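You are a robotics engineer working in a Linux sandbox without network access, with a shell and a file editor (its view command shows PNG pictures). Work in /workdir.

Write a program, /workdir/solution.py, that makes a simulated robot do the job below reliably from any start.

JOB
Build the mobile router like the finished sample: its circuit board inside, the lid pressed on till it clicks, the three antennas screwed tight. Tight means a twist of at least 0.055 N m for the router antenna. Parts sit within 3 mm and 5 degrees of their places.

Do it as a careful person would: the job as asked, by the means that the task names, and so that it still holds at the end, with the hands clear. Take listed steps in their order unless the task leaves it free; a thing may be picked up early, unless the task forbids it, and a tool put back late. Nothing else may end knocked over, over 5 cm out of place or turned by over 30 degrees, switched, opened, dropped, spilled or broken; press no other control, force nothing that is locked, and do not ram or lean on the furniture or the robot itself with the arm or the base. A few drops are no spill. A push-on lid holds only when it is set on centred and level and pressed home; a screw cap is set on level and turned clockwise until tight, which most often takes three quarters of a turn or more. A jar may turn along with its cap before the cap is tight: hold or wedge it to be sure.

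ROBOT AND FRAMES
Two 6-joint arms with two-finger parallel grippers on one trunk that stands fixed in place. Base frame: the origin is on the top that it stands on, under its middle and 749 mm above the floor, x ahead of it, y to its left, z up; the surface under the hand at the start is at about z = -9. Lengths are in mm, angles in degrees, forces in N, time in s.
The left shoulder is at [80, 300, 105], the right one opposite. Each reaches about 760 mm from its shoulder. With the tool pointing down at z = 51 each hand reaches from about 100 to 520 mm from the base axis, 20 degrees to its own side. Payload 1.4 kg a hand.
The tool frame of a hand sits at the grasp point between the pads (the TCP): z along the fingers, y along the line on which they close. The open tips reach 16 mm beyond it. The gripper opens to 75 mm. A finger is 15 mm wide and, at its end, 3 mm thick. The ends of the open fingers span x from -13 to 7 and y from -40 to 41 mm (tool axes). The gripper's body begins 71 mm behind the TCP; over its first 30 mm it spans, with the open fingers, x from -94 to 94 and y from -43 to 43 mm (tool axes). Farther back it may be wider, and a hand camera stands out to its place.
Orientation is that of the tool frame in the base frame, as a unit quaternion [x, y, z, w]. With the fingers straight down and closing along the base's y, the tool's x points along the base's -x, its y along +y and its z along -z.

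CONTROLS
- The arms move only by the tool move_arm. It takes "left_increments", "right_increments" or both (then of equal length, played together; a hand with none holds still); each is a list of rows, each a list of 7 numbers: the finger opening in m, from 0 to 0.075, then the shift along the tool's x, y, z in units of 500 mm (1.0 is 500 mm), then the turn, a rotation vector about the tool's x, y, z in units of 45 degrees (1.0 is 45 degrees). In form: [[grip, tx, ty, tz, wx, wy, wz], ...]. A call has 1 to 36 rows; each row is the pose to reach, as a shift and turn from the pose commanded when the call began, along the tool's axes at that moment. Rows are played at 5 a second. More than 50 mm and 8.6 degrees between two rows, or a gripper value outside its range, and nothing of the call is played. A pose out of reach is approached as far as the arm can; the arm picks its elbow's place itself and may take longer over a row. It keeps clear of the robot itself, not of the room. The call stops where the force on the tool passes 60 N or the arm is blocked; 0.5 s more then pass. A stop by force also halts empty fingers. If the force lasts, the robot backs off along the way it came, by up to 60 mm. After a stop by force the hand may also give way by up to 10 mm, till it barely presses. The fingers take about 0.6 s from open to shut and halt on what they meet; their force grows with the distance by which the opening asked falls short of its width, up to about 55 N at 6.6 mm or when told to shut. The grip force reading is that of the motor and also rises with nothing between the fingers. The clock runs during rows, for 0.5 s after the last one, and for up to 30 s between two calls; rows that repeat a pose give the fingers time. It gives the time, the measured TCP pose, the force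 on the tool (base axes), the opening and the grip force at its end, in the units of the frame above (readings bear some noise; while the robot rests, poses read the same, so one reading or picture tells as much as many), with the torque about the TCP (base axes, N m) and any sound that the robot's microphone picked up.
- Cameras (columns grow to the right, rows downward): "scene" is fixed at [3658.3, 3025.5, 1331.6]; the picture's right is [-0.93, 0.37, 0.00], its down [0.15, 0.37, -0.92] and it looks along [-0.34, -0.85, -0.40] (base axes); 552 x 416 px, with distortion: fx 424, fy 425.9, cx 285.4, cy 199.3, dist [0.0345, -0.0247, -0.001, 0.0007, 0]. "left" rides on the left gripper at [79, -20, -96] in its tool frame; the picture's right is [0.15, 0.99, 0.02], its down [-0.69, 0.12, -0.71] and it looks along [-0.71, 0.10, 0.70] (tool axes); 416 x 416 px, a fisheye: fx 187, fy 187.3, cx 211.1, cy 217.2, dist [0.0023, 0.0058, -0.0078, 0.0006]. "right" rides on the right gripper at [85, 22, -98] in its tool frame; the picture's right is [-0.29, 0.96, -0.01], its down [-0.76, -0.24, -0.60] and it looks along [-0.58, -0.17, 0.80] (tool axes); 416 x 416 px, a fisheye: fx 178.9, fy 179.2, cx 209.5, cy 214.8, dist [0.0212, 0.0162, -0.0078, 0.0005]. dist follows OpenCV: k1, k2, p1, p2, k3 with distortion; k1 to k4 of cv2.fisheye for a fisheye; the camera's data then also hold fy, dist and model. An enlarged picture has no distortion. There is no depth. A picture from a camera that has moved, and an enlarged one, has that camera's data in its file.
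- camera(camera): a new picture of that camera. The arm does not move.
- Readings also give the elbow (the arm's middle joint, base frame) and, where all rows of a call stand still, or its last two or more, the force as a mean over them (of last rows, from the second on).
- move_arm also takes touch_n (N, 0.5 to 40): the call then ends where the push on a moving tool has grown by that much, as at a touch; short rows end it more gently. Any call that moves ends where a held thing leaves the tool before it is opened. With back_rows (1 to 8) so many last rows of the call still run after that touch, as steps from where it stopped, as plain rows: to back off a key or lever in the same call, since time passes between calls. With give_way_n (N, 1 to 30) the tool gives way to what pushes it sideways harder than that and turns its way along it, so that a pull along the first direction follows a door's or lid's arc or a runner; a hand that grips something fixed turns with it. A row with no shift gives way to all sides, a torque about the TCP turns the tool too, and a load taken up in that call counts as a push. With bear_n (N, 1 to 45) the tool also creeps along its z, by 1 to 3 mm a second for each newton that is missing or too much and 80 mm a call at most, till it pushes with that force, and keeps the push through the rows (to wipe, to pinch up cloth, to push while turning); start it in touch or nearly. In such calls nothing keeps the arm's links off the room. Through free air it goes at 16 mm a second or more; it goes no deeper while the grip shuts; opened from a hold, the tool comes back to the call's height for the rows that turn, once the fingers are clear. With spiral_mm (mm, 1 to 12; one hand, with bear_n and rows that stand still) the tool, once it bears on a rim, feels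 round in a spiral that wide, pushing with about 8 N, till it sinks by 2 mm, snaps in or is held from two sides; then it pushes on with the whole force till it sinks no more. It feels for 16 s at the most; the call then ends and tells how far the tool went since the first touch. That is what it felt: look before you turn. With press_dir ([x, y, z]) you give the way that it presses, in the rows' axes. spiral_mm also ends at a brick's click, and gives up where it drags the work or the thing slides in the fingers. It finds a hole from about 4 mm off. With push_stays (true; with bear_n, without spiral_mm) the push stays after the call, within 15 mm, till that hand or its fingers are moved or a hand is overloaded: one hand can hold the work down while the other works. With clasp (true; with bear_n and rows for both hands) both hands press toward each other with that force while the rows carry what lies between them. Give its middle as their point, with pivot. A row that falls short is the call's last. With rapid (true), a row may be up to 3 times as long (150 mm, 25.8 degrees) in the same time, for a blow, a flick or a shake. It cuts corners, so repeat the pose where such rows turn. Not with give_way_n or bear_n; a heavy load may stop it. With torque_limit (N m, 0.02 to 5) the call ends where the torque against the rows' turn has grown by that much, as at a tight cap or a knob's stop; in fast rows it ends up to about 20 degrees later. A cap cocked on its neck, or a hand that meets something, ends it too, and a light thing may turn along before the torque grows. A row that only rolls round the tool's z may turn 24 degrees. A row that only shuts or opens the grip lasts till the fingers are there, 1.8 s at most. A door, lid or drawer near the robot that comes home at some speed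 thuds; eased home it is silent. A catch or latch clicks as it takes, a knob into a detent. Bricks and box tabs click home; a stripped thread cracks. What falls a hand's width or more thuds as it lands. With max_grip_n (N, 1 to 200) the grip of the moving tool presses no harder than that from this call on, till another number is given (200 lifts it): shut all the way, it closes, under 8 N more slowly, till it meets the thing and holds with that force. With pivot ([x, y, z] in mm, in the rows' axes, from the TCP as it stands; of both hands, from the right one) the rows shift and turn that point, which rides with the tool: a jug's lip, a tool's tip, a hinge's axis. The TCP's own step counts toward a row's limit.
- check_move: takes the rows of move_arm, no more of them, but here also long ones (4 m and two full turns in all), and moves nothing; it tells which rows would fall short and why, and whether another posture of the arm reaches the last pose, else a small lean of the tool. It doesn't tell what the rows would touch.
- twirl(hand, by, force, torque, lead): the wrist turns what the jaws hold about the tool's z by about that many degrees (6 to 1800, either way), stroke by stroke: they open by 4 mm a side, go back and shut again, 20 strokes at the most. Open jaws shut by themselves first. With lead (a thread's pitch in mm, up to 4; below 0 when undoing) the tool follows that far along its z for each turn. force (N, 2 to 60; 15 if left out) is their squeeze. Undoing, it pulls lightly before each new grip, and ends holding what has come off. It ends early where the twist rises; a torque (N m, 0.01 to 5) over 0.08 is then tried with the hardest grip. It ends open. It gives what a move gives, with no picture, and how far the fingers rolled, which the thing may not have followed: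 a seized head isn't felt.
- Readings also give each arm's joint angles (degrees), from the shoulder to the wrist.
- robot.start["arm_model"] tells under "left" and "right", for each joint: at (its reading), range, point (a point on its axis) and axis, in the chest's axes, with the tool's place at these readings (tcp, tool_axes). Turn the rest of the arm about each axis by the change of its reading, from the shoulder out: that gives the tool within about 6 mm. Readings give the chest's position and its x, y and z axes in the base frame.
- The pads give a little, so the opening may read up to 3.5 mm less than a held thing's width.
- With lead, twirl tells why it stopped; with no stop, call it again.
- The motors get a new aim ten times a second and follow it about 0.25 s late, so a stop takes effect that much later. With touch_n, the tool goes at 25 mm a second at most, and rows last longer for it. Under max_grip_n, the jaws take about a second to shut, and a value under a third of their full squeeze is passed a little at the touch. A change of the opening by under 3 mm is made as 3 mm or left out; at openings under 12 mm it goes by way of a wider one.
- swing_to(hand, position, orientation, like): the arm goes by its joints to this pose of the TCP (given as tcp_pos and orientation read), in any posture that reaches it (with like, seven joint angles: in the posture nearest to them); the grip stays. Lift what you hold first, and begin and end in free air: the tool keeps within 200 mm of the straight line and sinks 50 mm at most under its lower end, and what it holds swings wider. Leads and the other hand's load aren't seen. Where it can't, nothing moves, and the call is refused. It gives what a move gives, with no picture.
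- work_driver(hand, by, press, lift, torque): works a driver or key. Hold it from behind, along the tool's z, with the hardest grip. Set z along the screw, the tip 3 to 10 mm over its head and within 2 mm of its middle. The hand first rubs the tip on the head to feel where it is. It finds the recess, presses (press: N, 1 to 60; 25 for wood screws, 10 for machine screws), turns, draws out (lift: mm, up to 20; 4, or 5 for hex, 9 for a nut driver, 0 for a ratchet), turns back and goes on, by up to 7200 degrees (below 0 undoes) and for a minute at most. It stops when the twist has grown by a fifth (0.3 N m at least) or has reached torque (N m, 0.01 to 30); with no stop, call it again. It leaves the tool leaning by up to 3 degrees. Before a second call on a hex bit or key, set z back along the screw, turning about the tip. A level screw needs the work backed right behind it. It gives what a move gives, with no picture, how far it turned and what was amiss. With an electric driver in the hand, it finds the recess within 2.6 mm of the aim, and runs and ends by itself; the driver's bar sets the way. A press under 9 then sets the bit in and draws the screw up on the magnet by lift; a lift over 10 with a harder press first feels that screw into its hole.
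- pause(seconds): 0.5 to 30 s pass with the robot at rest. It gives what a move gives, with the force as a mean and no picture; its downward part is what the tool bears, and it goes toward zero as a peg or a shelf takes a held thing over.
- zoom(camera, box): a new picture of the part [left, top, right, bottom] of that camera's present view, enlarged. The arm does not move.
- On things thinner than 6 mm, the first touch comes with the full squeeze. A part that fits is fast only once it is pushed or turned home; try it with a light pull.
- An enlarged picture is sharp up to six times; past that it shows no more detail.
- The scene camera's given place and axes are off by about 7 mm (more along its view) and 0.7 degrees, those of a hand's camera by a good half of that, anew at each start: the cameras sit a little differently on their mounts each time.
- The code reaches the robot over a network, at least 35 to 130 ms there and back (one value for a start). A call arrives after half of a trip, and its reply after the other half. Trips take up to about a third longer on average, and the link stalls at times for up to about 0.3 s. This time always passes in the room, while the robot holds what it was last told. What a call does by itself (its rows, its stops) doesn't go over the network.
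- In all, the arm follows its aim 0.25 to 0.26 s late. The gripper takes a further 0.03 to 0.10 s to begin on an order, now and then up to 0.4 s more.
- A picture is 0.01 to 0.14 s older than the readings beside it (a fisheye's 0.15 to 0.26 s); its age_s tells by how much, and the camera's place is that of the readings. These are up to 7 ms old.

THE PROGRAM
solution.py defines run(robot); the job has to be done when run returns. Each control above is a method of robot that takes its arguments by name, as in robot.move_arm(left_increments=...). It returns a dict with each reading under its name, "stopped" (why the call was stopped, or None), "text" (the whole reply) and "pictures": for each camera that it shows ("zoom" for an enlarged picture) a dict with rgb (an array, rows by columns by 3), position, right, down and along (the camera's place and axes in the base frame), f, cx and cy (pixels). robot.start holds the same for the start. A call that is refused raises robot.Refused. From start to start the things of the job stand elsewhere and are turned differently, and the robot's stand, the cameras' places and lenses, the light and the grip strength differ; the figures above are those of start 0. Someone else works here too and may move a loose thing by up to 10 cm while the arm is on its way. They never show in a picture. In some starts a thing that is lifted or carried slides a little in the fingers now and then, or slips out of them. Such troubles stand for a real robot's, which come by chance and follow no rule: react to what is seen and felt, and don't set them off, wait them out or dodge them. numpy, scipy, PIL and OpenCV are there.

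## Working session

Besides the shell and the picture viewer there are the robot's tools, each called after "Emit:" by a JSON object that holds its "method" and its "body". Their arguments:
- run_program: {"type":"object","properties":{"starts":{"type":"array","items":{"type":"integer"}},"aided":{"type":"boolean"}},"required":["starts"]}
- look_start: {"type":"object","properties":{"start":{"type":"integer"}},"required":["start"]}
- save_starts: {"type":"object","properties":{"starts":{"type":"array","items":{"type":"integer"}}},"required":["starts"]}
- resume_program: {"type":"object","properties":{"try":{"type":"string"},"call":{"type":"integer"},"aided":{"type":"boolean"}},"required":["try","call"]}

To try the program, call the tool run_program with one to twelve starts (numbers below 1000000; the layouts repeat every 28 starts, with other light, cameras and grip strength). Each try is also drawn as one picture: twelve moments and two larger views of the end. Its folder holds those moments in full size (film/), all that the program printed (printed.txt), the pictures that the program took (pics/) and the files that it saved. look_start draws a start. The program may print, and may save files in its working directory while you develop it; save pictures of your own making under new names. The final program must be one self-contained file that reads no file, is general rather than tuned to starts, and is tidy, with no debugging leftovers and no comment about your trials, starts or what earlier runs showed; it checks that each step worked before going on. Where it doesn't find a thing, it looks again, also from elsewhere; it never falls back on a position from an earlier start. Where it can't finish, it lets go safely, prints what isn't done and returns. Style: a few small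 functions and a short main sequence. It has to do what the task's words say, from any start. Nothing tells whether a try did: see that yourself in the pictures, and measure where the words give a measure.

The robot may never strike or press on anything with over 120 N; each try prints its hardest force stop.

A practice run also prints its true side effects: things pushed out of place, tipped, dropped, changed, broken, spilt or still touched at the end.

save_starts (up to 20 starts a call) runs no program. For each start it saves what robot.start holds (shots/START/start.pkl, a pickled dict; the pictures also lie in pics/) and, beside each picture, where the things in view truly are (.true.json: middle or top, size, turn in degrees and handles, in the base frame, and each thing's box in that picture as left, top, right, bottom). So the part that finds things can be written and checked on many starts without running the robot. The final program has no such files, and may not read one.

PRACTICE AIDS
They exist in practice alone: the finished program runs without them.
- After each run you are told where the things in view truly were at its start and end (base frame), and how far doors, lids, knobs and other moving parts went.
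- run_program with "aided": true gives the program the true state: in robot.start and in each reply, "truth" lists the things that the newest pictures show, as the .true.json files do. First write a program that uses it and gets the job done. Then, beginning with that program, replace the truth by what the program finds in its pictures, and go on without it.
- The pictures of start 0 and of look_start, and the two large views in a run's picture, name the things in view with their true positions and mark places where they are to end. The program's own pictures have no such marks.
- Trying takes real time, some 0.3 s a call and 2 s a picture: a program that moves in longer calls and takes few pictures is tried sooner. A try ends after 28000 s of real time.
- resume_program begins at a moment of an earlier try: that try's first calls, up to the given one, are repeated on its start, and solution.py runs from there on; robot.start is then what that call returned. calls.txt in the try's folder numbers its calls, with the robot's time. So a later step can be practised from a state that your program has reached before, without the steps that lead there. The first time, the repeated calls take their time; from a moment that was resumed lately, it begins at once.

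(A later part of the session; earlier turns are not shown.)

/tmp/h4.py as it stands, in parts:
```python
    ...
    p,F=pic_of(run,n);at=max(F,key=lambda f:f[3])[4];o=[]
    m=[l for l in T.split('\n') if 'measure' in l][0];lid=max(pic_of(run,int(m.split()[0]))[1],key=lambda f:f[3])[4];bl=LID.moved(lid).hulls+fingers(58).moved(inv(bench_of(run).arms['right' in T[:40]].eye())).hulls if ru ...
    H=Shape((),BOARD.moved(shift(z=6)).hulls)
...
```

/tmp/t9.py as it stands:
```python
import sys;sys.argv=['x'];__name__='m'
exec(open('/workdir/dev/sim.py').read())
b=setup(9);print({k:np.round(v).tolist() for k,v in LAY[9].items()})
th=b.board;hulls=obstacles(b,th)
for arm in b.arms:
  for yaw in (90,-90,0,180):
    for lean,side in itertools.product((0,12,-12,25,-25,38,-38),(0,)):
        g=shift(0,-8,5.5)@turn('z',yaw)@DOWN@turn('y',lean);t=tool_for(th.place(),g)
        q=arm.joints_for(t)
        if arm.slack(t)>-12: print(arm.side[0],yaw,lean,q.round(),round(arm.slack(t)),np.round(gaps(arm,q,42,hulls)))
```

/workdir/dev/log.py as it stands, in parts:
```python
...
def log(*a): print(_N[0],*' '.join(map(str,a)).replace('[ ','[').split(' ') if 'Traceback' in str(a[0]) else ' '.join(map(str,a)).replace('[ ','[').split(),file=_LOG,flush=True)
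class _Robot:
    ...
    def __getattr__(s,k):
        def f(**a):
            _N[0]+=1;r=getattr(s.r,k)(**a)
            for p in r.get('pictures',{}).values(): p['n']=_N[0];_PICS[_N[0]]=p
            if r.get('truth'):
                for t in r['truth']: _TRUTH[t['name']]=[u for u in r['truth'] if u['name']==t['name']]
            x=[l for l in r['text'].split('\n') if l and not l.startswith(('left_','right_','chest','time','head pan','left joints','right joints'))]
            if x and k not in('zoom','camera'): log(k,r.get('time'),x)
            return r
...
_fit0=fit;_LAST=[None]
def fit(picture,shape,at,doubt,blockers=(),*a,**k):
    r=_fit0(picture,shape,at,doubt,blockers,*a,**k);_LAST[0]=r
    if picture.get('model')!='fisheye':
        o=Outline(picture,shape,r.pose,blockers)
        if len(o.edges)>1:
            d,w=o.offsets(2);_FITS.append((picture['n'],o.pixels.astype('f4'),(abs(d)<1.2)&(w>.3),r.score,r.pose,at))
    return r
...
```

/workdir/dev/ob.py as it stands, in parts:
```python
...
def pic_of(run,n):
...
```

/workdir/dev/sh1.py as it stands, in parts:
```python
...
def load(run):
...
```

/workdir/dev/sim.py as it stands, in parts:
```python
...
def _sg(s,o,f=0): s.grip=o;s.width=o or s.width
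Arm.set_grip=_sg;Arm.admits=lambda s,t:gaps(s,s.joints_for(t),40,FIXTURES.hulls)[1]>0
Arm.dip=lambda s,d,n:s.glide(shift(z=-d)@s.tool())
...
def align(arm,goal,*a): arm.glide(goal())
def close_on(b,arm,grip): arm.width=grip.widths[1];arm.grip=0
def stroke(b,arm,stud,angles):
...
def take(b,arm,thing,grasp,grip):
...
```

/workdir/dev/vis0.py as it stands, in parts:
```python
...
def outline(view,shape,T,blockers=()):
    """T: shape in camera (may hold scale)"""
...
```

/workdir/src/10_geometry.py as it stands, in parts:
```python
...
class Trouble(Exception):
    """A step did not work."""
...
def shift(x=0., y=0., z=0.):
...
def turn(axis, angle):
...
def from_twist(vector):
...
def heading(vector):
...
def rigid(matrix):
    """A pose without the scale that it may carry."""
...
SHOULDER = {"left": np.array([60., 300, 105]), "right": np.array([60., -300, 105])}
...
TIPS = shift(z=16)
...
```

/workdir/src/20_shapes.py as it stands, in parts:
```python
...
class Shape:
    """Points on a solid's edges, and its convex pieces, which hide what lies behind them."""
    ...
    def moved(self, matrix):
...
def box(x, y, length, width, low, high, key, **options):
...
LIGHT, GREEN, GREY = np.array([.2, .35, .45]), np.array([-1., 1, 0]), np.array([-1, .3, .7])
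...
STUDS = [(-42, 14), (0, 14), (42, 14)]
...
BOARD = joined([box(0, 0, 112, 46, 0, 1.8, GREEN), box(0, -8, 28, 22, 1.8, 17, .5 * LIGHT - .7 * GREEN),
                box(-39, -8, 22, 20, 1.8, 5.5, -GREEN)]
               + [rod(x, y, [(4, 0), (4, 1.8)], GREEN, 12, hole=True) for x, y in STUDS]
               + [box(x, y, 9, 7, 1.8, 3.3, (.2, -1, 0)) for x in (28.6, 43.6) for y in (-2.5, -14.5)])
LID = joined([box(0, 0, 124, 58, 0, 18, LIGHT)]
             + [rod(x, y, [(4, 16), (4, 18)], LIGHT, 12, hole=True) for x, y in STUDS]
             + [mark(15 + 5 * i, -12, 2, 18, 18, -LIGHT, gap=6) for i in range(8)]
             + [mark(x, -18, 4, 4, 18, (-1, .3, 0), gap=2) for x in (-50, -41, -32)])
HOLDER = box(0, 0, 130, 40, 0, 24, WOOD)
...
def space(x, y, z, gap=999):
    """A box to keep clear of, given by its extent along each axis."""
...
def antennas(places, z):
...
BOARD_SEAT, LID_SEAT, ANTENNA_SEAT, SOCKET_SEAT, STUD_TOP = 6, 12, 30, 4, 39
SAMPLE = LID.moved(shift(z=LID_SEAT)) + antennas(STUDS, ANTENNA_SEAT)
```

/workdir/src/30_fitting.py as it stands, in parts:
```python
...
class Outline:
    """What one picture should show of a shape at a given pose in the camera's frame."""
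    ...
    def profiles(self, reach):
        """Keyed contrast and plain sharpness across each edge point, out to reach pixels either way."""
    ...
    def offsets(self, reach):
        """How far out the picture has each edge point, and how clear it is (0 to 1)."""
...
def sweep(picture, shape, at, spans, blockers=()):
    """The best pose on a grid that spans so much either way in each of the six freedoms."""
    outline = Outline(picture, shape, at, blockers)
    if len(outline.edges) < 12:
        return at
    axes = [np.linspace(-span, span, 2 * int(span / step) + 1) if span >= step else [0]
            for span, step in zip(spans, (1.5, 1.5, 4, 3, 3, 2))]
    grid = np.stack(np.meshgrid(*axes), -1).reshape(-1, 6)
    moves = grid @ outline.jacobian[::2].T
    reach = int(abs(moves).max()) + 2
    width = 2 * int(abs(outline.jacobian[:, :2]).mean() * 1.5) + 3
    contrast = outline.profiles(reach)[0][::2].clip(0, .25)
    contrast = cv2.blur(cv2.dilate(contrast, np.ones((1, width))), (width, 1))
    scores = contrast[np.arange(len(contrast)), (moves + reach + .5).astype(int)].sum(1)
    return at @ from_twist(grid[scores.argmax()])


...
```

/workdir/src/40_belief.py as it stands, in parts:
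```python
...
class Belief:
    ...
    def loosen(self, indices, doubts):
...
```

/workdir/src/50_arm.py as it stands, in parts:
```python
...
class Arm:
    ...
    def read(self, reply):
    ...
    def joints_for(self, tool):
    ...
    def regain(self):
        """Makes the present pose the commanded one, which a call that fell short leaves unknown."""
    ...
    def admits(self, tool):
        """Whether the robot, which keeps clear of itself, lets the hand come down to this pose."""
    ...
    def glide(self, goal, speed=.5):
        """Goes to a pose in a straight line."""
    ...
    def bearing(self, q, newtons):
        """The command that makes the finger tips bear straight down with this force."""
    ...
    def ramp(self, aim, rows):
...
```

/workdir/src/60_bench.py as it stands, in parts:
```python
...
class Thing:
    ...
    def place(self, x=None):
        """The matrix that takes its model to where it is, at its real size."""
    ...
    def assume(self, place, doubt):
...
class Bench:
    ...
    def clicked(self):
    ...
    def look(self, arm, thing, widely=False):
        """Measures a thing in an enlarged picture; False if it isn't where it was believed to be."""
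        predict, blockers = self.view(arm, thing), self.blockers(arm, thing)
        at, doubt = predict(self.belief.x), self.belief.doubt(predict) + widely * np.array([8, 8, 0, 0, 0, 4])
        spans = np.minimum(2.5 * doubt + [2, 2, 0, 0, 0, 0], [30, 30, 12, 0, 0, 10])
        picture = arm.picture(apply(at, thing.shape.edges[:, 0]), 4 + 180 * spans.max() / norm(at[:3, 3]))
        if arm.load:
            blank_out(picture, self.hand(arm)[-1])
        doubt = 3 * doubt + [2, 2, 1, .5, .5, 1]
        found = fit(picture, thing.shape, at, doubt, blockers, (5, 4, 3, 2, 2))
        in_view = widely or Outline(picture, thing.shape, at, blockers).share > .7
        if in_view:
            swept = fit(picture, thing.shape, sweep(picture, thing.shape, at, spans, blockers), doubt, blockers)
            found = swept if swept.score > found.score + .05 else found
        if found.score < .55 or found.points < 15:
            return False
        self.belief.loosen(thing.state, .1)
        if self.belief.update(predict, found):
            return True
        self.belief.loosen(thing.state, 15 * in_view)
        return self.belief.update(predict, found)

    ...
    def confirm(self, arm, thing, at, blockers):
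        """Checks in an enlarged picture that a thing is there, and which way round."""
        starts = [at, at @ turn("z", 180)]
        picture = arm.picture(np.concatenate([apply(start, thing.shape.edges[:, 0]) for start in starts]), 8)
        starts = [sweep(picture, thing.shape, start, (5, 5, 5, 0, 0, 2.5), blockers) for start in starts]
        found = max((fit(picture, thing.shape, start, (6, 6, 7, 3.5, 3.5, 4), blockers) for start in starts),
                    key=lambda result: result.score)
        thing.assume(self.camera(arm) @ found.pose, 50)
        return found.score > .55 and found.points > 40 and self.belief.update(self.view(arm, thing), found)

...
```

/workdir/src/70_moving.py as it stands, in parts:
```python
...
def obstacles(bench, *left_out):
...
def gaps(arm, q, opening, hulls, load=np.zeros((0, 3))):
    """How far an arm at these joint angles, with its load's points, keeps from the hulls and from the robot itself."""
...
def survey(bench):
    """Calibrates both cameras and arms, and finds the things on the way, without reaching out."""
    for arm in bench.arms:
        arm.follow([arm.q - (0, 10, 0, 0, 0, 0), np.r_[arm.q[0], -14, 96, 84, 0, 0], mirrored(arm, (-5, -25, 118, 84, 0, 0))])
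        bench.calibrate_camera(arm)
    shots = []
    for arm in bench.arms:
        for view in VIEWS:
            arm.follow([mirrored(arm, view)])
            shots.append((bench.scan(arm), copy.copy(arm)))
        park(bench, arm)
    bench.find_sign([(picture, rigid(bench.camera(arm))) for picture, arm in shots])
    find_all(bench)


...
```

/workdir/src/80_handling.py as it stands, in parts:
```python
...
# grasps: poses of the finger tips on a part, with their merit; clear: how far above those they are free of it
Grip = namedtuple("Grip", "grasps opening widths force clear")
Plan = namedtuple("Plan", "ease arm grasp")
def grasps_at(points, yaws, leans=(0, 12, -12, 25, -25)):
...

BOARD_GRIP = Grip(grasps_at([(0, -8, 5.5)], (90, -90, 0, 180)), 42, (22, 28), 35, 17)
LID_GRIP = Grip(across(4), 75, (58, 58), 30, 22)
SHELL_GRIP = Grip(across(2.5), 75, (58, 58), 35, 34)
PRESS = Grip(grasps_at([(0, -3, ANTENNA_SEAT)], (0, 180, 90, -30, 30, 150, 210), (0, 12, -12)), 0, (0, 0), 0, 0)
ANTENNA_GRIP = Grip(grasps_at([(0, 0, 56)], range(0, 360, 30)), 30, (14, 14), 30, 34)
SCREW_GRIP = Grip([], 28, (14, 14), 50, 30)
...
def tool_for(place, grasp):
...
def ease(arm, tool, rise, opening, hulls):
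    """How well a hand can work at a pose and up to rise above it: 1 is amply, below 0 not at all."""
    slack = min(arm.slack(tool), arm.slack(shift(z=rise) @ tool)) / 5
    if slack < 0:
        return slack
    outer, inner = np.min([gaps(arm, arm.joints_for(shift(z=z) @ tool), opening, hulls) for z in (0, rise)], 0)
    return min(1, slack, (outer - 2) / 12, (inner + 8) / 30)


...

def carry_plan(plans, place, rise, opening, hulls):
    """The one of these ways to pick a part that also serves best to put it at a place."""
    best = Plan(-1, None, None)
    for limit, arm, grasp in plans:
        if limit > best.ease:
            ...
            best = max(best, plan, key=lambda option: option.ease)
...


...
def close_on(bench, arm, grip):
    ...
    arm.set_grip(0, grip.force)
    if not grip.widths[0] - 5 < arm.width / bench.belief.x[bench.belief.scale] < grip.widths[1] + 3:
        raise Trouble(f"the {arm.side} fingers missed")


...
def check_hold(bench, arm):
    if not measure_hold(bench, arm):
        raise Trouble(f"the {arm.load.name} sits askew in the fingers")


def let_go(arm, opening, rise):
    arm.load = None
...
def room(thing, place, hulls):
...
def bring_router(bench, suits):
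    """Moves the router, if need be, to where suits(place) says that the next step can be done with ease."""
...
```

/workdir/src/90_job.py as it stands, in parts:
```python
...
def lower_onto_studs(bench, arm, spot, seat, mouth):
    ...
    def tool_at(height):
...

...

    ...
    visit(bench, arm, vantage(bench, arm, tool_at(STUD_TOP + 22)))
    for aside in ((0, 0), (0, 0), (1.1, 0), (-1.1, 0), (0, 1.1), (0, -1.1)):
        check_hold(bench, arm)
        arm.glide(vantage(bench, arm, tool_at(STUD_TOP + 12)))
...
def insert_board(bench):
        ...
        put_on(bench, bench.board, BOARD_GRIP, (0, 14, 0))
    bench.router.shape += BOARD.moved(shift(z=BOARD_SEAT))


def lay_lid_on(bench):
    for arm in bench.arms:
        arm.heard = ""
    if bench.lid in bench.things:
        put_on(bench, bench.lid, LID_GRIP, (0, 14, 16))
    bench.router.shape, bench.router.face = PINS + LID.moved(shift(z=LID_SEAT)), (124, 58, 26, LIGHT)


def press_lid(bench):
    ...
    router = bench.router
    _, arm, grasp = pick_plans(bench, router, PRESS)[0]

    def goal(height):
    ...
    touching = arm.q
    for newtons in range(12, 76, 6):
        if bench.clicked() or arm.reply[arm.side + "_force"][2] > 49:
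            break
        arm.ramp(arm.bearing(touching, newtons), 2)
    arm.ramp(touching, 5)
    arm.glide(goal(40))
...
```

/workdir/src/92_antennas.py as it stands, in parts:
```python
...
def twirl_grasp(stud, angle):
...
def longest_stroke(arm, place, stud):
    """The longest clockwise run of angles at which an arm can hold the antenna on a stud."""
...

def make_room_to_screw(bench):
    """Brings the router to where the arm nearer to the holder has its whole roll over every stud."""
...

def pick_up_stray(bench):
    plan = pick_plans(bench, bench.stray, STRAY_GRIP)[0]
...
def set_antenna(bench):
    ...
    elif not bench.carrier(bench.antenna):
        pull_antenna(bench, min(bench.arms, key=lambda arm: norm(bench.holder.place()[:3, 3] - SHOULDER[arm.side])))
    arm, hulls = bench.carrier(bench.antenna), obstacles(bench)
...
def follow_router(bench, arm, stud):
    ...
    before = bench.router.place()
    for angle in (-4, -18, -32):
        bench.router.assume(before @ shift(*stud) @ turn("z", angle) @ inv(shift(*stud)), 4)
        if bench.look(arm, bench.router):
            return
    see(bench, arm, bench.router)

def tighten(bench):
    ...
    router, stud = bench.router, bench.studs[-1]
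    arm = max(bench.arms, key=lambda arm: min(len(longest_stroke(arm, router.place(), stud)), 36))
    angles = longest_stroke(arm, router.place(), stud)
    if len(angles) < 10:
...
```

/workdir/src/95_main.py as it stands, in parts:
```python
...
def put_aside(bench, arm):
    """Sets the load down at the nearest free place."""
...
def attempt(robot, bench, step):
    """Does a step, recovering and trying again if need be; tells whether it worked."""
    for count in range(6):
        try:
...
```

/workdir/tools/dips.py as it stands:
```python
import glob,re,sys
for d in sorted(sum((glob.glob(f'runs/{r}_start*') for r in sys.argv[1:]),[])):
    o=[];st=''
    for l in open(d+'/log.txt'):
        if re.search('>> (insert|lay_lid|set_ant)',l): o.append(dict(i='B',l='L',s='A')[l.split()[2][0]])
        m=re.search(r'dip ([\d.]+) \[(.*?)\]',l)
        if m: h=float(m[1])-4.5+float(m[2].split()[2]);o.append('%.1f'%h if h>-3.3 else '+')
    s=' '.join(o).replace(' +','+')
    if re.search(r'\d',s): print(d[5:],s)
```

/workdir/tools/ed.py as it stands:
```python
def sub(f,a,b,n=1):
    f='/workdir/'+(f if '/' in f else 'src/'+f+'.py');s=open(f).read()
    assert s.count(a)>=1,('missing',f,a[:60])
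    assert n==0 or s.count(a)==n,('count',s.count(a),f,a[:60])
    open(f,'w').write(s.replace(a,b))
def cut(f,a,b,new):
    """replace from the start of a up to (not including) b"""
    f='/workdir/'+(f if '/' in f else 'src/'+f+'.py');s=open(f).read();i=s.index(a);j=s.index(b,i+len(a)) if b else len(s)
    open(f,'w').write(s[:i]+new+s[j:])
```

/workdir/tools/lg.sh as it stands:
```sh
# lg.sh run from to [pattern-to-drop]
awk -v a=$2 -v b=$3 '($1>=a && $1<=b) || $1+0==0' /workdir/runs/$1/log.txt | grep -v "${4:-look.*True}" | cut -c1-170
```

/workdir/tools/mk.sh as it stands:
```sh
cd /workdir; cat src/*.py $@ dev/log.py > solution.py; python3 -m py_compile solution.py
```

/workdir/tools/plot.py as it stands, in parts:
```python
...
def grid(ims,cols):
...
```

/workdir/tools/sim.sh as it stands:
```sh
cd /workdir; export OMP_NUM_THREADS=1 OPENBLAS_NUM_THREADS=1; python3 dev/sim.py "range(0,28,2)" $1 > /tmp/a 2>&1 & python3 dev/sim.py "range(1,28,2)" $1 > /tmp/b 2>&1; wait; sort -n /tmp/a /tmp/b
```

```bash
cd /workdir && sed -i "s/if 'measure' in l/if ' measure ' in l/" /tmp/h4.py; python3 /tmp/h4.py 2>&1| tr -s ' ' | cut -c1-150
```

```text
33_start0 0.85 [ 0.1 -0.1 0.2 -0. ] 0.84 [ 0.1 -0.1 0.2 -0. ] board [-0.3 0.6 6.1] pins 0.71 [ 0.4 -0.1]
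33_start1 0.78 [ 0.1 0. -0.3 0. ] 0.77 [ 0.2 0. -0.3 0. ] board [-0.2 -0.1 6.5] pins 0.85 [-0. -1.1]
33_start7 0.91 [1.9 0.7 1.4 0.2] 0.92 [1.9 0.7 1.3 0.2] board [-1.9 -0.7 4.8] pins 0.76 [-0.3 -0.1]
3_start12 0.88 [-0.1 0.1 0. 0. ] 0.88 [-0.1 0.1 0. 0. ] board [ 0.2 -0.3 5.7] pins 0.83 [0.1 0. ]
3_start13 0.76 [-0.2 0.1 0.2 -0.1] 0.79 [-0.2 0.2 0.3 -0.2] board [ 0.3 -1.4 5.3] pins 0.63 [ 0.1 -0.1]
3_start14 0.91 [ 0. 0. 0. -0.] 0.90 [ 0.1 0. -0. -0. ] board [-1.7 -0.4 5.1] pins 0.70 [-0.1 -0. ]
3_start17 0.85 [-0.1 0.1 -0.1 0. ] 0.82 [-0. 0. -0.1 0. ] board [ 1.1 -0.1 5.8] pins 0.76 [0. 0.1]
3_start18 0.87 [0. 0. 0.2 0. ] 0.88 [-0. 0. 0.2 0. ] board [-0.4 -0.7 6.3] pins 0.47 [ 0.1 -0. ]
1_start10 0.65 [ 0.1 -0.4 -0.4 0.3] 0.71 [ 0.1 -0.4 -0.3 0.3] board [-0.9 0.2 6.3] pins 0.76 [0. 0.5]
31_start2 0.97 [ 0. 0.1 -0.3 -0.1] 0.98 [ 0. 0.1 -0.3 -0.1] board [-0.5 -1.2 5.1] pins 0.88 [-0.1 0. ]
31_start4 0.73 [ 0.3 -0. -0. 0. ] 0.75 [ 0.3 -0. -0. 0. ] board [0.1 0.6 6.4] pins 0.69 [-0.2 0. ]
31_start8 0.79 [ 0. -0.1 0.1 0. ] 0.78 [ 0. -0.1 0.1 0. ] board [0.3 0.5 5.6] pins 1.00 [0. 0.1]
```

```bash
cd /workdir && cat > /tmp/h5.py <<'E'
exec(open('/workdir/dev/ob.py').read())
p,F=pic_of('033_start15',13);at=F[0][4];R=[]
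for L,W,y in itertools.product(range(130,170,2),range(64,110,2),range(-16,6,2)):
    o=Outline(p,box(0,y,L,W,-25,0,GREEN,gap=8),at,SAMPLE.moved(at).hulls);d,w=o.offsets(3);R.append((round(float((w*(abs(d)<2)).mean()),2),L,W,y))
print(sorted(R)[-4:])
E
python3 /tmp/h5.py; cat > /tmp/e.py <<'E'
exec(open('/workdir/tools/ed.py').read())
cut('30_fitting','    moves = grid @ outline.jacobian[::2].T','def fit(','''    every = 2 + len(outline.edges) // 200
    rates = outline.jacobian[::every].T
    reach = int((np.array(spans) @ abs(rates)).max()) + 2
    width = 2 * int(abs(outline.jacobian[:, :2]).mean() * 1.5) + 3
    contrast = outline.profiles(reach)[0][::every].clip(0, .25)
    contrast = cv2.blur(cv2.dilate(contrast, np.ones((1, width))), (width, 1))
    scores = [contrast[np.arange(len(contrast)), (part @ rates + reach + .5).astype(int)].sum(1)
              for part in np.array_split(grid, 1 + len(grid) // 5000)]
    return at @ from_twist(grid[np.concatenate(scores).argmax()])


''')
sub('60_bench','in_view = widely or Outline','in_view = widely or not arm.load or Outline')
sub('92_antennas','''    for angle in (-4, -18, -32):
        bench.router.assume(before @ shift(*stud) @ turn("z", angle) @ inv(shift(*stud)), 4)
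        if bench.look(arm, bench.router):
            return
''','''    for angle in (0, -15, -30):
        bench.router.assume(before @ shift(*stud) @ turn("z", angle) @ inv(shift(*stud)), 4)
        if bench.look(arm, bench.router):
            return
    bench.router.assume(before, 4)
''')
sub('80_handling','(90, -90, 0, 180)), 42, (22, 28), 35, 17)','(90, -90)), 42, 28, 35, 17)')
sub('80_handling','(58, 58)','58',2);sub('80_handling','(14, 14)','14',3);sub('80_handling','0, (0, 0), 0, 0)','0, 0, 0, 0)')
sub('80_handling','opening widths force','opening width force')
sub('80_handling','grip.widths[0] - 5 < arm.width / bench.belief.x[bench.belief.scale] < grip.widths[1] + 3','-5 < arm.width / bench.belief.x[bench.belief.scale] - grip.width < 3')
sub('dev/sim.py','grip.widths[1]','grip.width')
cut('80_handling','    outer, inner = np.min(','def carry_plan','''    postures = [arm.joints_for(shift(z=z) @ tool) for z in (0, rise)]
    outer, inner = np.min([gaps(arm, q, opening, hulls) for q in postures], 0)
    inner = min(inner, max(-20, 1.5 * (135 - postures[0][2])))  # a tightly folded elbow is as bad
    return min(1, slack, (outer - 2) / 12, max((inner + 8) / 30, (inner + 25) / 900))


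def pick_plans(bench, thing, grip, beside=Shape()):
    """The ways to grasp a thing, the easiest first; beside is what the hand must keep clear of on the thing itself."""
    hulls, plans = obstacles(bench, thing) + beside.moved(thing.place()).hulls, []
    for arm, (grasp, merit) in itertools.product([arm for arm in bench.arms if not arm.load], grip.grasps):
        tool = tool_for(thing.place(), grasp)
        easy = ease(arm, tool, grip.clear, grip.opening, hulls)
        if easy > 0 and (gaps(arm, arm.joints_for(tool), grip.opening, hulls)[1] > 20 or arm.admits(tool)):
            plans.append(Plan(easy * (merit - abs(arm.joints_for(tool)[5]) / 2000), arm, grasp))
    if not plans:
        raise Trouble(f"no hand can get at the {thing.name}")
    return sorted(plans, key=lambda plan: -plan.ease)


''')
sub('80_handling','''        raise Trouble(f"the {arm.load.name} sits askew in the fingers")
''','''        raise Trouble(f"the {arm.load.name} sits askew in the fingers")
    if arm.load.seat and (inv(arm.hold) @ TIPS)[2, 3] > 11.5:
        raise Trouble(f"the {arm.load.name} has slid to the finger tips")
''')
sub('90_job','''    for aside in ((0, 0), (0, 0), (1.1, 0), (-1.1, 0), (0, 1.1), (0, -1.1)):
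''','''    play = 1.3 if arm.load is bench.antenna else 2.3
    for aside in [(0, 0)] * 2 + [turn("z", angle)[:2, 0] * play for angle in (0, 180, 60, 240, 120, 300)]:
''')
sub('90_job','LID_GRIP, (0, 14, 16))','LID_GRIP, (0, 14, 14.2))')
sub('20_shapes','[(4, 16), (4, 18)], LIGHT','[(4, 14.2), (4, 18)], LIGHT')
sub('90_job','bench.router.shape += BOARD.moved(shift(z=BOARD_SEAT))','bench.router.shape += Shape(hulls=BOARD.moved(shift(z=BOARD_SEAT)).hulls)')
sub('90_job','''    _, arm, grasp = pick_plans(bench, router, PRESS)[0]
''','''    for _, arm, grasp in pick_plans(bench, router, PRESS):
        if arm.admits(arm.tool_at(arm.bearing(arm.joints_for(tool_for(router.place(), grasp)), 55))):
            break
''')
sub('90_job','''    for newtons in range(12, 76, 6):
        if bench.clicked() or arm.reply[arm.side + "_force"][2] > 49:
            break
        arm.ramp(arm.bearing(touching, newtons), 2)
''','''    for newtons in range(12, 80, 4):
        if bench.clicked() or arm.reply[arm.side + "_force"][2] > 52:
            break
        arm.ramp(arm.bearing(touching, newtons), 2)
''')
cut('92_antennas','def make_room_to_screw','def pick_up_stray','''def screw_ease(arm, place, studs, hulls, rolls=range(-88, 89, 44)):
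    """How well a hand can work over all these studs at each of these rolls."""
    outward = heading(place[:3, 3] - SHOULDER[arm.side]) - heading(place[:, 0])
    return [min(ease(arm, tool_for(place, twirl_grasp(stud, outward + roll)), 12, 30, hulls) for stud in studs) for roll in rolls]


def pull_plans(bench):
    """The best way to draw each antenna out of the holder, by the nearer hand if it can; the easiest first."""
    holder, best = bench.holder, []
    nearer = min(bench.arms, key=lambda arm: norm(holder.place()[:3, 3] - SHOULDER[arm.side]))
    for socket in bench.sockets:
        grip = ANTENNA_GRIP._replace(grasps=grasps_at([(*socket, SOCKET_SEAT + 56)], range(0, 360, 30)))
        plans = pick_plans(bench, holder, grip, HOLDER + antennas(set(bench.sockets) - {socket}, SOCKET_SEAT))
        best.append((max(plans, key=lambda plan: plan.ease * (3 if plan.arm is nearer else 1)), socket))
    return sorted(best, key=lambda option: -option[0].ease)


def make_room_to_screw(bench):
    """Brings the router to where the antennas can be set on it, and a hand has its whole roll over every stud."""
    hulls, bringers = obstacles(bench, bench.router), {plan.arm for plan, _ in pull_plans(bench)}

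    def suits(place):
        eases = {arm: screw_ease(arm, place, STUDS[::2], hulls) for arm in bringers}
        return min(room(bench.router, place, hulls) / 40, max(map(min, eases.values())), *map(max, eases.values()))
    bring_router(bench, suits)


def pull_antenna(bench):
    """Draws the antenna that is easiest to get at out of the holder."""
    holder = bench.holder
    (_, arm, grasp), socket = pull_plans(bench)[0]
    take(bench, arm, holder, grasp, ANTENNA_GRIP)
    bench.sockets.remove(socket)
    holder.shape = HOLDER + antennas(bench.sockets, SOCKET_SEAT)
    arm.load, arm.hold = bench.antenna, rigid(inv(arm.tool()) @ holder.place() @ shift(*socket, SOCKET_SEAT))
    arm.glide(shift(z=32) @ arm.tool(), .2)
    bench.belief.loosen(holder.state, 2)


''')
sub('92_antennas','pull_antenna(bench, min(bench.arms, key=lambda arm: norm(bench.holder.place()[:3, 3] - SHOULDER[arm.side])))','pull_antenna(bench)')
sub('92_antennas','''    arm = max(bench.arms, key=lambda arm: min(len(longest_stroke(arm, router.place(), stud)), 36))
''','''    arm = max(bench.arms, key=lambda arm: min(screw_ease(arm, router.place(), [stud], obstacles(bench, router))))
''')
sub('80_handling','ANTENNA_GRIP = Grip(grasps_at([(0, 0, 56)], range(0, 360, 30)),','ANTENNA_GRIP = Grip([],')
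sub('95_main','''    for arm in bench.arms:
        if not arm.load:
            arm.set_grip''','''    for arm in bench.arms:
        if arm.load in bench.things and all(thing.found or thing is arm.load for thing in bench.things):
            arm.regain()
            put_aside(bench, arm)
        if not arm.load:
            arm.set_grip''')
sub('95_main','for count in range(6):','for count in range(8):')
E
python3 /tmp/e.py; sh tools/sim.sh 1 | cut -c1-170 | sed 's/ ho:l l2..//g'
```

```text
[(0.89, 144, 72, -10), (0.9, 144, 78, -6), (0.91, 144, 68, 2), (0.93, 144, 80, -6)]
0 bo:r put0.6 li:r put0.7 sh:l >(184,-48) 9s
1 bo:l li:r sh:l >(328,72) ho:l0.9 l235 9s
2 sh:r0.3 >(160,-144) bo:l sh:l0.8 >(208,-96) li:r sh:l >(160,24) ho:l r235 ho:l r240 19s
3 bo:r sh:r0.9 >(160,96) li:r 7s
4 sh:r >(208,-72) bo:l li:r sh:l >(208,-24) 11s
5 bo:l li:l 9s
6 sh:r >(328,-72) bo:r0.6 li:r sh:l >(232,-24) ho:l r235 14s
7 sh:r >(328,-24) bo:r li:l sh:r >(208,-24) 12s
8 sh:r >(304,-144) bo:r li:r sh:l >(208,-24) ho:l r240 ho:l r235 ho:l r235 16s
9 TROUBLE no hand can get at the board 0s
10 bo:r li:l sh:l >(304,144) 12s
11 sh:r >(328,0) bo:r li:l sh:r >(280,48) 10s
12 sh:l0.2 >(160,120) bo:r li:l put0.8 11s
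13 sh:l >(160,-48) bo:l li:r0.6 put0.6 sh:l >(232,24) ho:l0.9 l235 ho:l0.7 l235 13s
14 bo:r0.7 li:r sh:l >(208,-48) ho:l0.9 r235 10s
15 bo:r0.7 li:r sh:r >(304,24) 9s
16 sh:l >(208,-48) bo:r li:l sh:r >(208,0) ho:l0.7 l235 11s
17 TROUBLE no hand can get at the board 0s
18 bo:r li:l0.7 ho:l r240 ho:l r235 7s
19 bo:r0.6 put0.6 li:r0.8 sh:r >(208,-48) ho:l r240 ho:l r240 ho:l r235 14s
20 sh:l >(280,0) bo:r li:r sh:r >(184,0) 12s
21 bo:r sh:r >(304,-72) li:l sh:r >(184,0) ho:l r235 15s
22 bo:l li:r 9s
23 bo:r li:r0.7 sh:r >(256,24) 8s
24 sh:l >(160,-72) bo:r li:r sh:l >(184,-24) ho:l0.9 r240 10s
25 sh:r >(160,0) bo:r li:r sh:r >(160,0) 9s
26 bo:r li:l0.7 8s
27 sh:l >(304,24) bo:r li:l sh:r >(280,72) 10s
```

```bash
cd /workdir && cat > /tmp/e.py <<'E'
exec(open('/workdir/tools/ed.py').read())
sub('20_shapes','''SAMPLE = LID.moved(shift(z=LID_SEAT)) + antennas(STUDS, ANTENNA_SEAT)''','''PLINTH = Shape(hulls=space((-73, 73), (-46, 38), (-25, 0)).hulls)
SAMPLE = LID.moved(shift(z=LID_SEAT)) + antennas(STUDS, ANTENNA_SEAT) + PLINTH''')
sub('60_bench','found.score > .55 and found.points > 40','found.score > .6 and found.points > 40')
sub('dev/sim.py','FIXTURES.hulls)[1]>0','FIXTURES.hulls)[1]>-18')
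E
python3 /tmp/e.py; python3 dev/sim.py "[9,17]" 0;python3 dev/sim.py "[9,17]" 1; python3 dev/sim.py "[9,17]" 2; sed -i 's/setup(9)/setup(17)/;s/for yaw in (90,-90,0,180)/for yaw in (90,-90)/;s/>-12:/>-30:/' /tmp/t9.py; python3 /tmp/t9.py | grep '^r'
```

```text
9 sh:r >(352,-96) bo:l0.0 TRAVEL-4(goal -4) li:r sh:r >(256,0) ho:l0.9 l235 ho:l0.9 l235 ho:l0.7 r235 15s
17 sh:r >(376,-96) bo:r0.2 sh:r >(352,-48) li:l sh:l >(256,0) ho:l l235 ho:l l235 ho:l l235 13s
9 sh:r >(376,-72) bo:l0.0 li:r sh:r >(256,24) ho:l l235 ho:l l235 ho:l r235 14s
17 sh:r >(376,-96) bo:r0.1 sh:r >(328,-72) li:l sh:r >(256,0) ho:l l235 ho:l l235 ho:l r235 12s
9 sh:r >(328,-144) bo:l0.0 TRAVEL-5(goal -5) li:r sh:r >(208,-48) ho:l r240 ho:l0.8 r240 ho:l0.7 r235 15s
17 sh:r >(376,-96) bo:r0.1 sh:r >(328,-72) li:l sh:l >(280,24) ho:l l240 ho:l l235 ho:l r235 14s
r 90 0 [-17. -20. 146.  54.   0.   4.] 19 [-24. -35.]
r 90 12 [-18.  -5. 139.  59.  -0.   3.] 26 [ -2. -24.]
r 90 -12 [-16. -36. 153.  52.   1.   5.] 12 [-42. -27.]
r 90 25 [-18.   9. 131.  65.  -1.   3.] 21 [26. -3.]
r 90 -25 [-13. -57. 159.  52.   4.   7.] -7 [-40. -34.]
r 90 38 [-19.  23. 123.  72.  -1.   2.] 14 [57. 20.]
r -90 25 [ 70. -75. 167.  88.  25. -89.] -25 [-30. -38.]
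r -90 38 [139. -35. 173.  78.  12. -17.] -8 [-21. -46.]
```

```bash
cd /workdir && sed -i "s/if x and k not in('zoom','camera')/if x and k not in('zoom','camera','check_move')/" dev/log.py && sh tools/mk.sh
```

```text
(no output)
```

Emit:
{"method": "run_program", "body": {"starts": [3,9,11,15,17,18,19,20,21,24,25,26]}}

```text
start 3: the program ran to its end; ended at 945 s after 749 calls; force stops 0; side effects: none; picture: runs/034_start3/film.png
truly, at the start (base frame, mm): router bottom shell middle [129.0, 92.0, 17.0], turned 54.0 degrees; router circuit board middle [269.0, 58.0, 6.0], turned 50.0 degrees; router lid middle [335.0, -229.0, 6.0], turned 140.0 degrees; router antenna middle [303.0, 312.0, 43.0], turned 30.0 degrees; router antenna middle [318.0, 269.0, 43.0], turned 162.0 degrees; router antenna middle [334.0, 226.0, 43.0], turned 159.0 degrees; antenna holder middle [318.0, 269.0, 9.0], turned -70.0 degrees
truly, at the end (base frame, mm): router bottom shell middle [190.0, 133.0, 17.0], turned -66.0 degrees; router circuit board middle [190.0, 133.0, 12.0], turned -67.0 degrees; router lid middle [190.0, 133.0, 19.0], turned -66.0 degrees; router antenna middle [186.0, 178.0, 70.0], turned 42.0 degrees; router antenna middle [220.0, 100.0, 70.0], turned -97.0 degrees; router antenna middle [203.0, 139.0, 70.0], turned -69.0 degrees; antenna holder middle [321.0, 269.0, 9.0], turned -70.0 degrees
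lay_lid_on: the left arm stopped: out of reach
The router is built.

start 9: the program ran to its end; ended at 153 s after 144 calls; force stops 0; side effects: none; picture: runs/034_start9/film.png
truly, at the start (base frame, mm): router bottom shell middle [299.0, -229.0, 10.0], turned 173.0 degrees; router lid middle [252.0, -50.0, 0.0], turned 86.0 degrees
truly, at the end (base frame, mm): router bottom shell middle [299.0, -229.0, 10.0], turned 173.0 degrees; router circuit board middle [79.0, -164.0, 0.0], turned -31.0 degrees; router lid middle [252.0, -50.0, 0.0], turned 86.0 degrees
insert_board: no hand can get at the board
insert_board: no hand can get at the board
insert_board: no hand can get at the board
insert_board: no hand can get at the board
insert_board: no hand can get at the board
insert_board: no hand can get at the board
insert_board: no hand can get at the board
insert_board: no hand can get at the board
Not done: insert_board, lay_lid_on, press_lid, make_room_to_screw, set_antenna, tighten, set_antenna, tighten, set_antenna, tighten

start 11: the program ran to its end; ended at 994 s after 817 calls; force stops 0; side effects: none; picture: runs/034_start11/film.png
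truly, at the start (base frame, mm): router bottom shell middle [319.0, -8.0, 18.0], turned -168.0 degrees; router circuit board middle [323.0, -164.0, 7.0], turned -100.0 degrees; router lid middle [148.0, -3.0, 8.0], turned 84.0 degrees; router antenna middle [275.0, 180.0, 43.0], turned 36.0 degrees; antenna holder middle [245.0, 147.0, 11.0], turned -133.0 degrees
truly, at the end (base frame, mm): router bottom shell middle [273.0, 54.0, 18.0], turned -143.0 degrees; router lid middle [273.0, 54.0, 20.0], turned -143.0 degrees; router antenna middle [314.0, 69.0, 69.0], turned -168.0 degrees; router antenna middle [281.0, 43.0, 69.0], turned 121.0 degrees; router antenna middle [249.0, 18.0, 69.0], turned -100.0 degrees; antenna holder middle [247.0, 146.0, 11.0], turned -133.0 degrees
insert_board: the board is not where it was
The router is built.

start 15: the program ran to its end; ended at 1109 s after 850 calls; force stops 0; side effects: none; picture: runs/034_start15/film.png
truly, at the start (base frame, mm): router bottom shell middle [346.0, -31.0, 14.0], turned -1.0 degrees; router circuit board middle [312.0, -209.0, 3.0], turned 25.0 degrees; router lid middle [138.0, -29.0, 4.0], turned 72.0 degrees; router antenna middle [309.0, 173.0, 40.0], turned -70.0 degrees; router antenna middle [272.0, 145.0, 40.0], turned -67.0 degrees; router antenna middle [236.0, 117.0, 40.0], turned 111.0 degrees; antenna holder middle [272.0, 145.0, 7.0], turned -142.0 degrees
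truly, at the end (base frame, mm): router bottom shell middle [239.0, 1.0, 14.0], turned -43.0 degrees; router circuit board middle [239.0, 1.0, 9.0], turned -43.0 degrees; router lid middle [239.0, 1.0, 16.0], turned -43.0 degrees; router antenna middle [248.0, 11.0, 67.0], turned 162.0 degrees; router antenna middle [217.0, 40.0, 67.0], turned 13.0 degrees; router antenna middle [280.0, -18.0, 67.0], turned 84.0 degrees; antenna holder middle [273.0, 144.0, 7.0], turned -143.0 degrees
The router is built.

start 17: the program ran to its end; ended at 1038 s after 839 calls; force stops 0; side effects: none; picture: runs/034_start17/film.png
truly, at the start (base frame, mm): 
truly, at the end (base frame, mm): router bottom shell middle [259.0, 46.0, 14.0], turned 168.0 degrees; router circuit board middle [259.0, 46.0, 8.0], turned 169.0 degrees; router lid middle [259.0, 46.0, 15.0], turned 169.0 degrees; router antenna middle [256.0, 32.0, 67.0], turned 41.0 degrees; router antenna middle [214.0, 40.0, 67.0], turned 138.0 degrees; router antenna middle [298.0, 23.0, 67.0], turned 54.0 degrees; antenna holder middle [163.0, 72.0, 6.0], turned -130.0 degrees
The router is built.

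start 18: the program ran to its end; ended at 1072 s after 778 calls; force stops 0; side effects: none; picture: runs/034_start18/film.png
truly, at the start (base frame, mm): router bottom shell middle [208.0, -13.0, 19.0], turned 7.0 degrees; router circuit board middle [315.0, -181.0, 7.0], turned -122.0 degrees; router lid middle [173.0, -173.0, 8.0], turned -32.0 degrees; router antenna middle [271.0, 255.0, 46.0], turned -159.0 degrees; router antenna middle [277.0, 207.0, 46.0], turned -48.0 degrees; router antenna middle [284.0, 160.0, 46.0], turned -26.0 degrees; antenna holder middle [277.0, 207.0, 11.0], turned -83.0 degrees
truly, at the end (base frame, mm): router bottom shell middle [208.0, -13.0, 19.0], turned 7.0 degrees; router circuit board middle [208.0, -16.0, 29.0], turned 7.0 degrees; router lid middle [173.0, -173.0, 8.0], turned -32.0 degrees; router antenna middle [271.0, 255.0, 46.0], turned -159.0 degrees; router antenna middle [277.0, 207.0, 46.0], turned -48.0 degrees; router antenna middle [284.0, 160.0, 46.0], turned -26.0 degrees; antenna holder middle [277.0, 207.0, 11.0], turned -83.0 degrees
insert_board: the board is not where it was
insert_board: the board has slid to the finger tips
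insert_board: the board does not lie in its place
insert_board: the board is nowhere to be seen
insert_board: the board is nowhere to be seen
insert_board: the board is nowhere to be seen
insert_board: the board is nowhere to be seen
insert_board: the board is nowhere to be seen
Not done: insert_board, lay_lid_on, press_lid, make_room_to_screw, set_antenna, tighten, set_antenna, tighten, set_antenna, tighten

start 19: the program ran to its end; ended at 1726 s after 2072 calls; force stops 0; side effects: none; picture: runs/034_start19/film.png
truly, at the start (base frame, mm): router bottom shell middle [300.0, -209.0, 15.0], turned -7.0 degrees; router lid middle [363.0, 88.0, 4.0], turned -63.0 degrees; antenna holder middle [198.0, 124.0, 7.0], turned -35.0 degrees
truly, at the end (base frame, mm): router bottom shell middle [285.0, -221.0, 15.0], turned 22.0 degrees; router circuit board middle [284.0, -221.0, 10.0], turned 22.0 degrees; router lid middle [245.0, -150.0, 4.0], turned 22.0 degrees; router antenna middle [160.0, 151.0, 41.0], turned -33.0 degrees; router antenna middle [198.0, 124.0, 41.0], turned 54.0 degrees; router antenna middle [237.0, 98.0, 41.0], turned 174.0 degrees; antenna holder middle [198.0, 124.0, 7.0], turned -35.0 degrees
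insert_board: the board does not go onto the studs
insert_board: the board does not go onto the studs
insert_board: the board does not go onto the studs
insert_board: the board does not go onto the studs
insert_board: the board does not go onto the studs
insert_board: the board does not go onto the studs
lay_lid_on: the lid does not go onto the studs
lay_lid_on: the lid is not where it was
lay_lid_on: the lid does not go onto the studs
lay_lid_on: no hand can get at the lid
lay_lid_on: no hand can get at the lid
lay_lid_on: no hand can get at the lid
lay_lid_on: no hand can get at the lid
lay_lid_on: no hand can get at the lid
Not done: lay_lid_on, press_lid, make_room_to_screw, set_antenna, tighten, set_antenna, tighten, set_antenna, tighten

start 20: the program ran to its end; ended at 1253 s after 859 calls; force stops 0; side effects: none; picture: runs/034_start20/film.png
truly, at the start (base frame, mm): router bottom shell middle [287.0, -5.0, 16.0], turned 161.0 degrees; router circuit board middle [299.0, -169.0, 5.0], turned -61.0 degrees; router lid middle [114.0, -15.0, 6.0], turned -116.0 degrees; router antenna middle [232.0, 175.0, 41.0], turned 52.0 degrees; router antenna middle [234.0, 131.0, 41.0], turned -122.0 degrees; router antenna middle [236.0, 87.0, 41.0], turned -157.0 degrees; antenna holder middle [234.0, 131.0, 9.0], turned -88.0 degrees
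truly, at the end (base frame, mm): router bottom shell middle [283.0, 3.0, 16.0], turned -139.0 degrees; router circuit board middle [278.0, -53.0, 26.0], turned -131.0 degrees; router lid middle [114.0, -15.0, 6.0], turned -116.0 degrees; router antenna middle [232.0, 175.0, 41.0], turned 52.0 degrees; router antenna middle [234.0, 131.0, 41.0], turned -122.0 degrees; router antenna middle [236.0, 87.0, 41.0], turned -157.0 degrees; antenna holder middle [234.0, 131.0, 9.0], turned -88.0 degrees
insert_board: the board is not where it was
insert_board: the left arm stopped: the board slipped out
insert_board: the board is nowhere to be seen
insert_board: the board is nowhere to be seen
insert_board: the board is nowhere to be seen
insert_board: the board is nowhere to be seen
insert_board: the board is nowhere to be seen
insert_board: the board is nowhere to be seen
Not done: insert_board, lay_lid_on, press_lid, make_room_to_screw, set_antenna, tighten, set_antenna, tighten, set_antenna, tighten

start 21: the program ran to its end; ended at 1084 s after 838 calls; force stops 0; side effects: none; picture: runs/034_start21/film.png
truly, at the start (base frame, mm): router bottom shell middle [343.0, -67.0, 17.0], turned -178.0 degrees; router lid middle [404.0, 33.0, 8.0], turned -4.0 degrees; router antenna middle [238.0, 153.0, 41.0], turned 125.0 degrees; router antenna middle [254.0, 114.0, 41.0], turned -147.0 degrees; router antenna middle [270.0, 76.0, 41.0], turned -141.0 degrees; antenna holder middle [254.0, 114.0, 10.0], turned -68.0 degrees
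truly, at the end (base frame, mm): router bottom shell middle [265.0, -16.0, 17.0], turned -29.0 degrees; router circuit board middle [265.0, -15.0, 13.0], turned -29.0 degrees; router lid middle [265.0, -16.0, 19.0], turned -29.0 degrees; router antenna middle [305.0, -23.0, 66.0], turned -158.0 degrees; router antenna middle [271.0, -4.0, 66.0], turned -130.0 degrees; router antenna middle [237.0, 14.0, 66.0], turned -171.0 degrees; antenna holder middle [255.0, 113.0, 10.0], turned -68.0 degrees
The router is built.

start 24: the program ran to its end; ended at 987 s after 779 calls; force stops 0; side effects: none; picture: runs/034_start24/film.png
truly, at the start (base frame, mm): router bottom shell middle [147.0, -124.0, 20.0], turned -107.0 degrees; router circuit board middle [331.0, -334.0, 9.0], turned -31.0 degrees; router lid middle [279.0, -35.0, 9.0], turned 109.0 degrees; antenna holder middle [192.0, 129.0, 12.0], turned -117.0 degrees
truly, at the end (base frame, mm): router bottom shell middle [199.0, -13.0, 20.0], turned -19.0 degrees; router circuit board middle [199.0, -12.0, 15.0], turned -19.0 degrees; router lid middle [199.0, -13.0, 22.0], turned -19.0 degrees; router antenna middle [244.0, -13.0, 74.0], turned 75.0 degrees; router antenna middle [203.0, 1.0, 74.0], turned 62.0 degrees; router antenna middle [162.0, 15.0, 74.0], turned 150.0 degrees; antenna holder middle [194.0, 128.0, 12.0], turned -117.0 degrees
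lay_lid_on: the lid is not where it was
The router is built.

start 25: the program ran to its end; ended at 1023 s after 830 calls; force stops 0; side effects: none; picture: runs/034_start25/film.png
truly, at the start (base frame, mm): 
truly, at the end (base frame, mm): 
The router is built.

start 26: the program ran to its end; ended at 910 s after 773 calls; force stops 0; side effects: none; picture: runs/034_start26/film.png
truly, at the start (base frame, mm): router bottom shell middle [241.0, -26.0, 14.0], turned 28.0 degrees; router circuit board middle [360.0, -195.0, 3.0], turned 11.0 degrees; antenna holder middle [266.0, 158.0, 6.0], turned -85.0 degrees; price card middle [488.0, 716.0, 155.0], turned 137.0 degrees
truly, at the end (base frame, mm): router bottom shell middle [227.0, -34.0, 14.0], turned -14.0 degrees; router circuit board middle [227.0, -34.0, 9.0], turned -13.0 degrees; router lid middle [227.0, -34.0, 15.0], turned -14.0 degrees; router antenna middle [271.0, -30.0, 66.0], turned -149.0 degrees; router antenna middle [189.0, -10.0, 66.0], turned 142.0 degrees; router antenna middle [230.0, -20.0, 66.0], turned -178.0 degrees; antenna holder middle [267.0, 158.0, 6.0], turned -86.0 degrees
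The router is built.
```

```bash
cd /workdir && python3 tools/dips.py 034 | cut -c1-330; python3 tools/sum.py 034 0 | cut -d' ' -f1-17 | cut -c1-100; n=$(grep 'does not lie' runs/034_start18/log.txt | cut -d' ' -f1); sh tools/lg.sh 034_start18 $((n-22)) $n xx | cut -c1-90; n=$(grep 'TROUBLE.*slipped' runs/034_start20/log.txt | cut -d' ' -f1); sh tools/lg.sh 034_start20 $((n-9)) $n xx | cut -c1-110; grep scale runs/034_start19/log.txt | head -2
```

```text
034_start19 B 1.6 2.6 3.8 3.3 3.5 3.5 3.3 3.4 B 0.6 0.9 0.8 0.4 0.7 0.3 0.4 1.4 B -0.7 -0.3 0.7 0.5 1.2 0.5 1.3 0.8 B 0.9 0.5 1.1 0.4 0.6 1.3 0.3 0.8 B 1.1 1.4 1.6 0.6 1.3 0.4 1.4 1.1 B 0.7 0.6 0.7 0.3 0.9 0.9 1.2 0.9 B -0.3 0.1 0.4+ L 4.2 4.5 4.5 4.1 4.2 4.0 4.2 4.5 L 0.9 1.3 1.6 1.1 1.8 1.3 1.6 2.0 L L L L L
034_start25 B+ L+ A+ A+ A -2.0+
3 calls 749 dips 5 unaligned 0 moves 2 free 6 low b0.78 s0.56 l1.00 h0.80 m0.74
9 calls 144 dips 0 unaligned 0 moves 0 free 0 low s0.87 l0.99 s0.86 m1.00
11 calls 817 dips 5 unaligned 0 moves 2 free 8 low l1.00 s0.78 s0.87 b0.72 h0.90
15 calls 850 dips 5 unaligned 0 moves 1 free 7 low s0.89 l0.99 s0.73 b0.76 h0.91
17 calls 839 dips 5 unaligned 1 moves 3 free 7 low s0.88 l0.76 s0.70 b0.84 h0.82
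18 calls 778 dips 1 unaligned 2 moves 1 free 0 low s0.55 s0.86 b0.71 l0.98 m0.28
19 calls 2072 dips 68 unaligned 3 moves 9 free 0 low l0.54 s0.90 s0.56 b0.50 m0.32
20 calls 859 dips 0 unaligned 0 moves 1 free 0 low l0.99 s0.55 s0.87 b0.80 m0.23
21 calls 838 dips 5 unaligned 0 moves 2 free 9 low b0.85 s0.87 s0.75 l1.00 h0.95
24 calls 779 dips 5 unaligned 0 moves 2 free 7 low s0.85 l0.99 b0.92 s0.64 h0.92
25 calls 830 dips 6 unaligned 0 moves 2 free 5 low s0.85 s0.76 b0.87 l0.99 h0.87
26 calls 773 dips 5 unaligned 0 moves 0 free 5 low s0.74 s0.87 b0.84 l0.84 h0.95
173 measure 0.94 [-0.1 -0.1 0.2 -0.3 -0.2 -0.1]
175 look r shell True 0.94/315 [203 -13 8] d [0.1 -0.3 0.1]
177 measure 0.92 [-0. -0. 0.1 0.1 0.1 -0. ]
178 look r shell True 0.90/92 [203 -13 8] d [0. 0. 0.1]
180 look r shell True 0.91/93 [203 -13 8] d [0. 0. -0.]
182 look r shell True 0.90/92 [203 -13 8] d [-0. 0. 0.]
182 aligned 2.5 calls 5 [-0.1 0. -1.7 0.2 -0. -0. ]
184 look r shell True 0.93/95 [203 -13 8] d [-0.1 -0. 0. ]
186 look r shell True 0.97/99 [203 -13 8] d [0. 0. 0.]
188 look r shell True 0.93/95 [203 -13 8] d [0.1 -0. 0. ]
188 aligned 0.5 calls 5 [0.1 0.2 1.8 -0. 0.2 -0.1]
189 dip 10.1 [-1. -2.7 -11.7] [-0.9, -2.9, 1.4]
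190 measure 0.90 [0. 0. -0. 0.1 0. -0. ]
194 >> lies_on_router ['right', 'board']
195 measure 0.32 [-1. 4.8 0.6 3.3 0. 0.1]
195 TROUBLE the board does not lie in its place
195 >> recover []
110 look l board True 0.91/172 [244 -143 -63] d [-0. 0. -0.]
112 look l board True 0.92/172 [244 -143 -63] d [-0. -0. -0.]
114 look l board True 0.89/163 [244 -143 -63] d [0. 0. -0.]
114 aligned 1 calls 5 [-0.4 -0.3 0.2 0.2 0.3 -0.1]
118 measure 0.87 [0.2 -0.5 -0.2 0. 0. 0.1]
118 >> lower_onto_studs ['left']
119 move_arm 131.7 ['stopped in row 20 (left hand): the held thing left the tool; the commanded pose is now th
119 TROUBLE the left arm stopped: the board slipped out
119 >> recover []
47 sample [387 279 -85] board [103 -106 112] lid [341 85 -63] holder [174 119 146] shell [300 -245 -2] scale [1.04 -7.82]
406 sample [389 303 -80] board [297 -309 32] lid [360 103 -57] holder [190 123 152] shell [284 -239 32] scale [ 1.04 -12.22]
```

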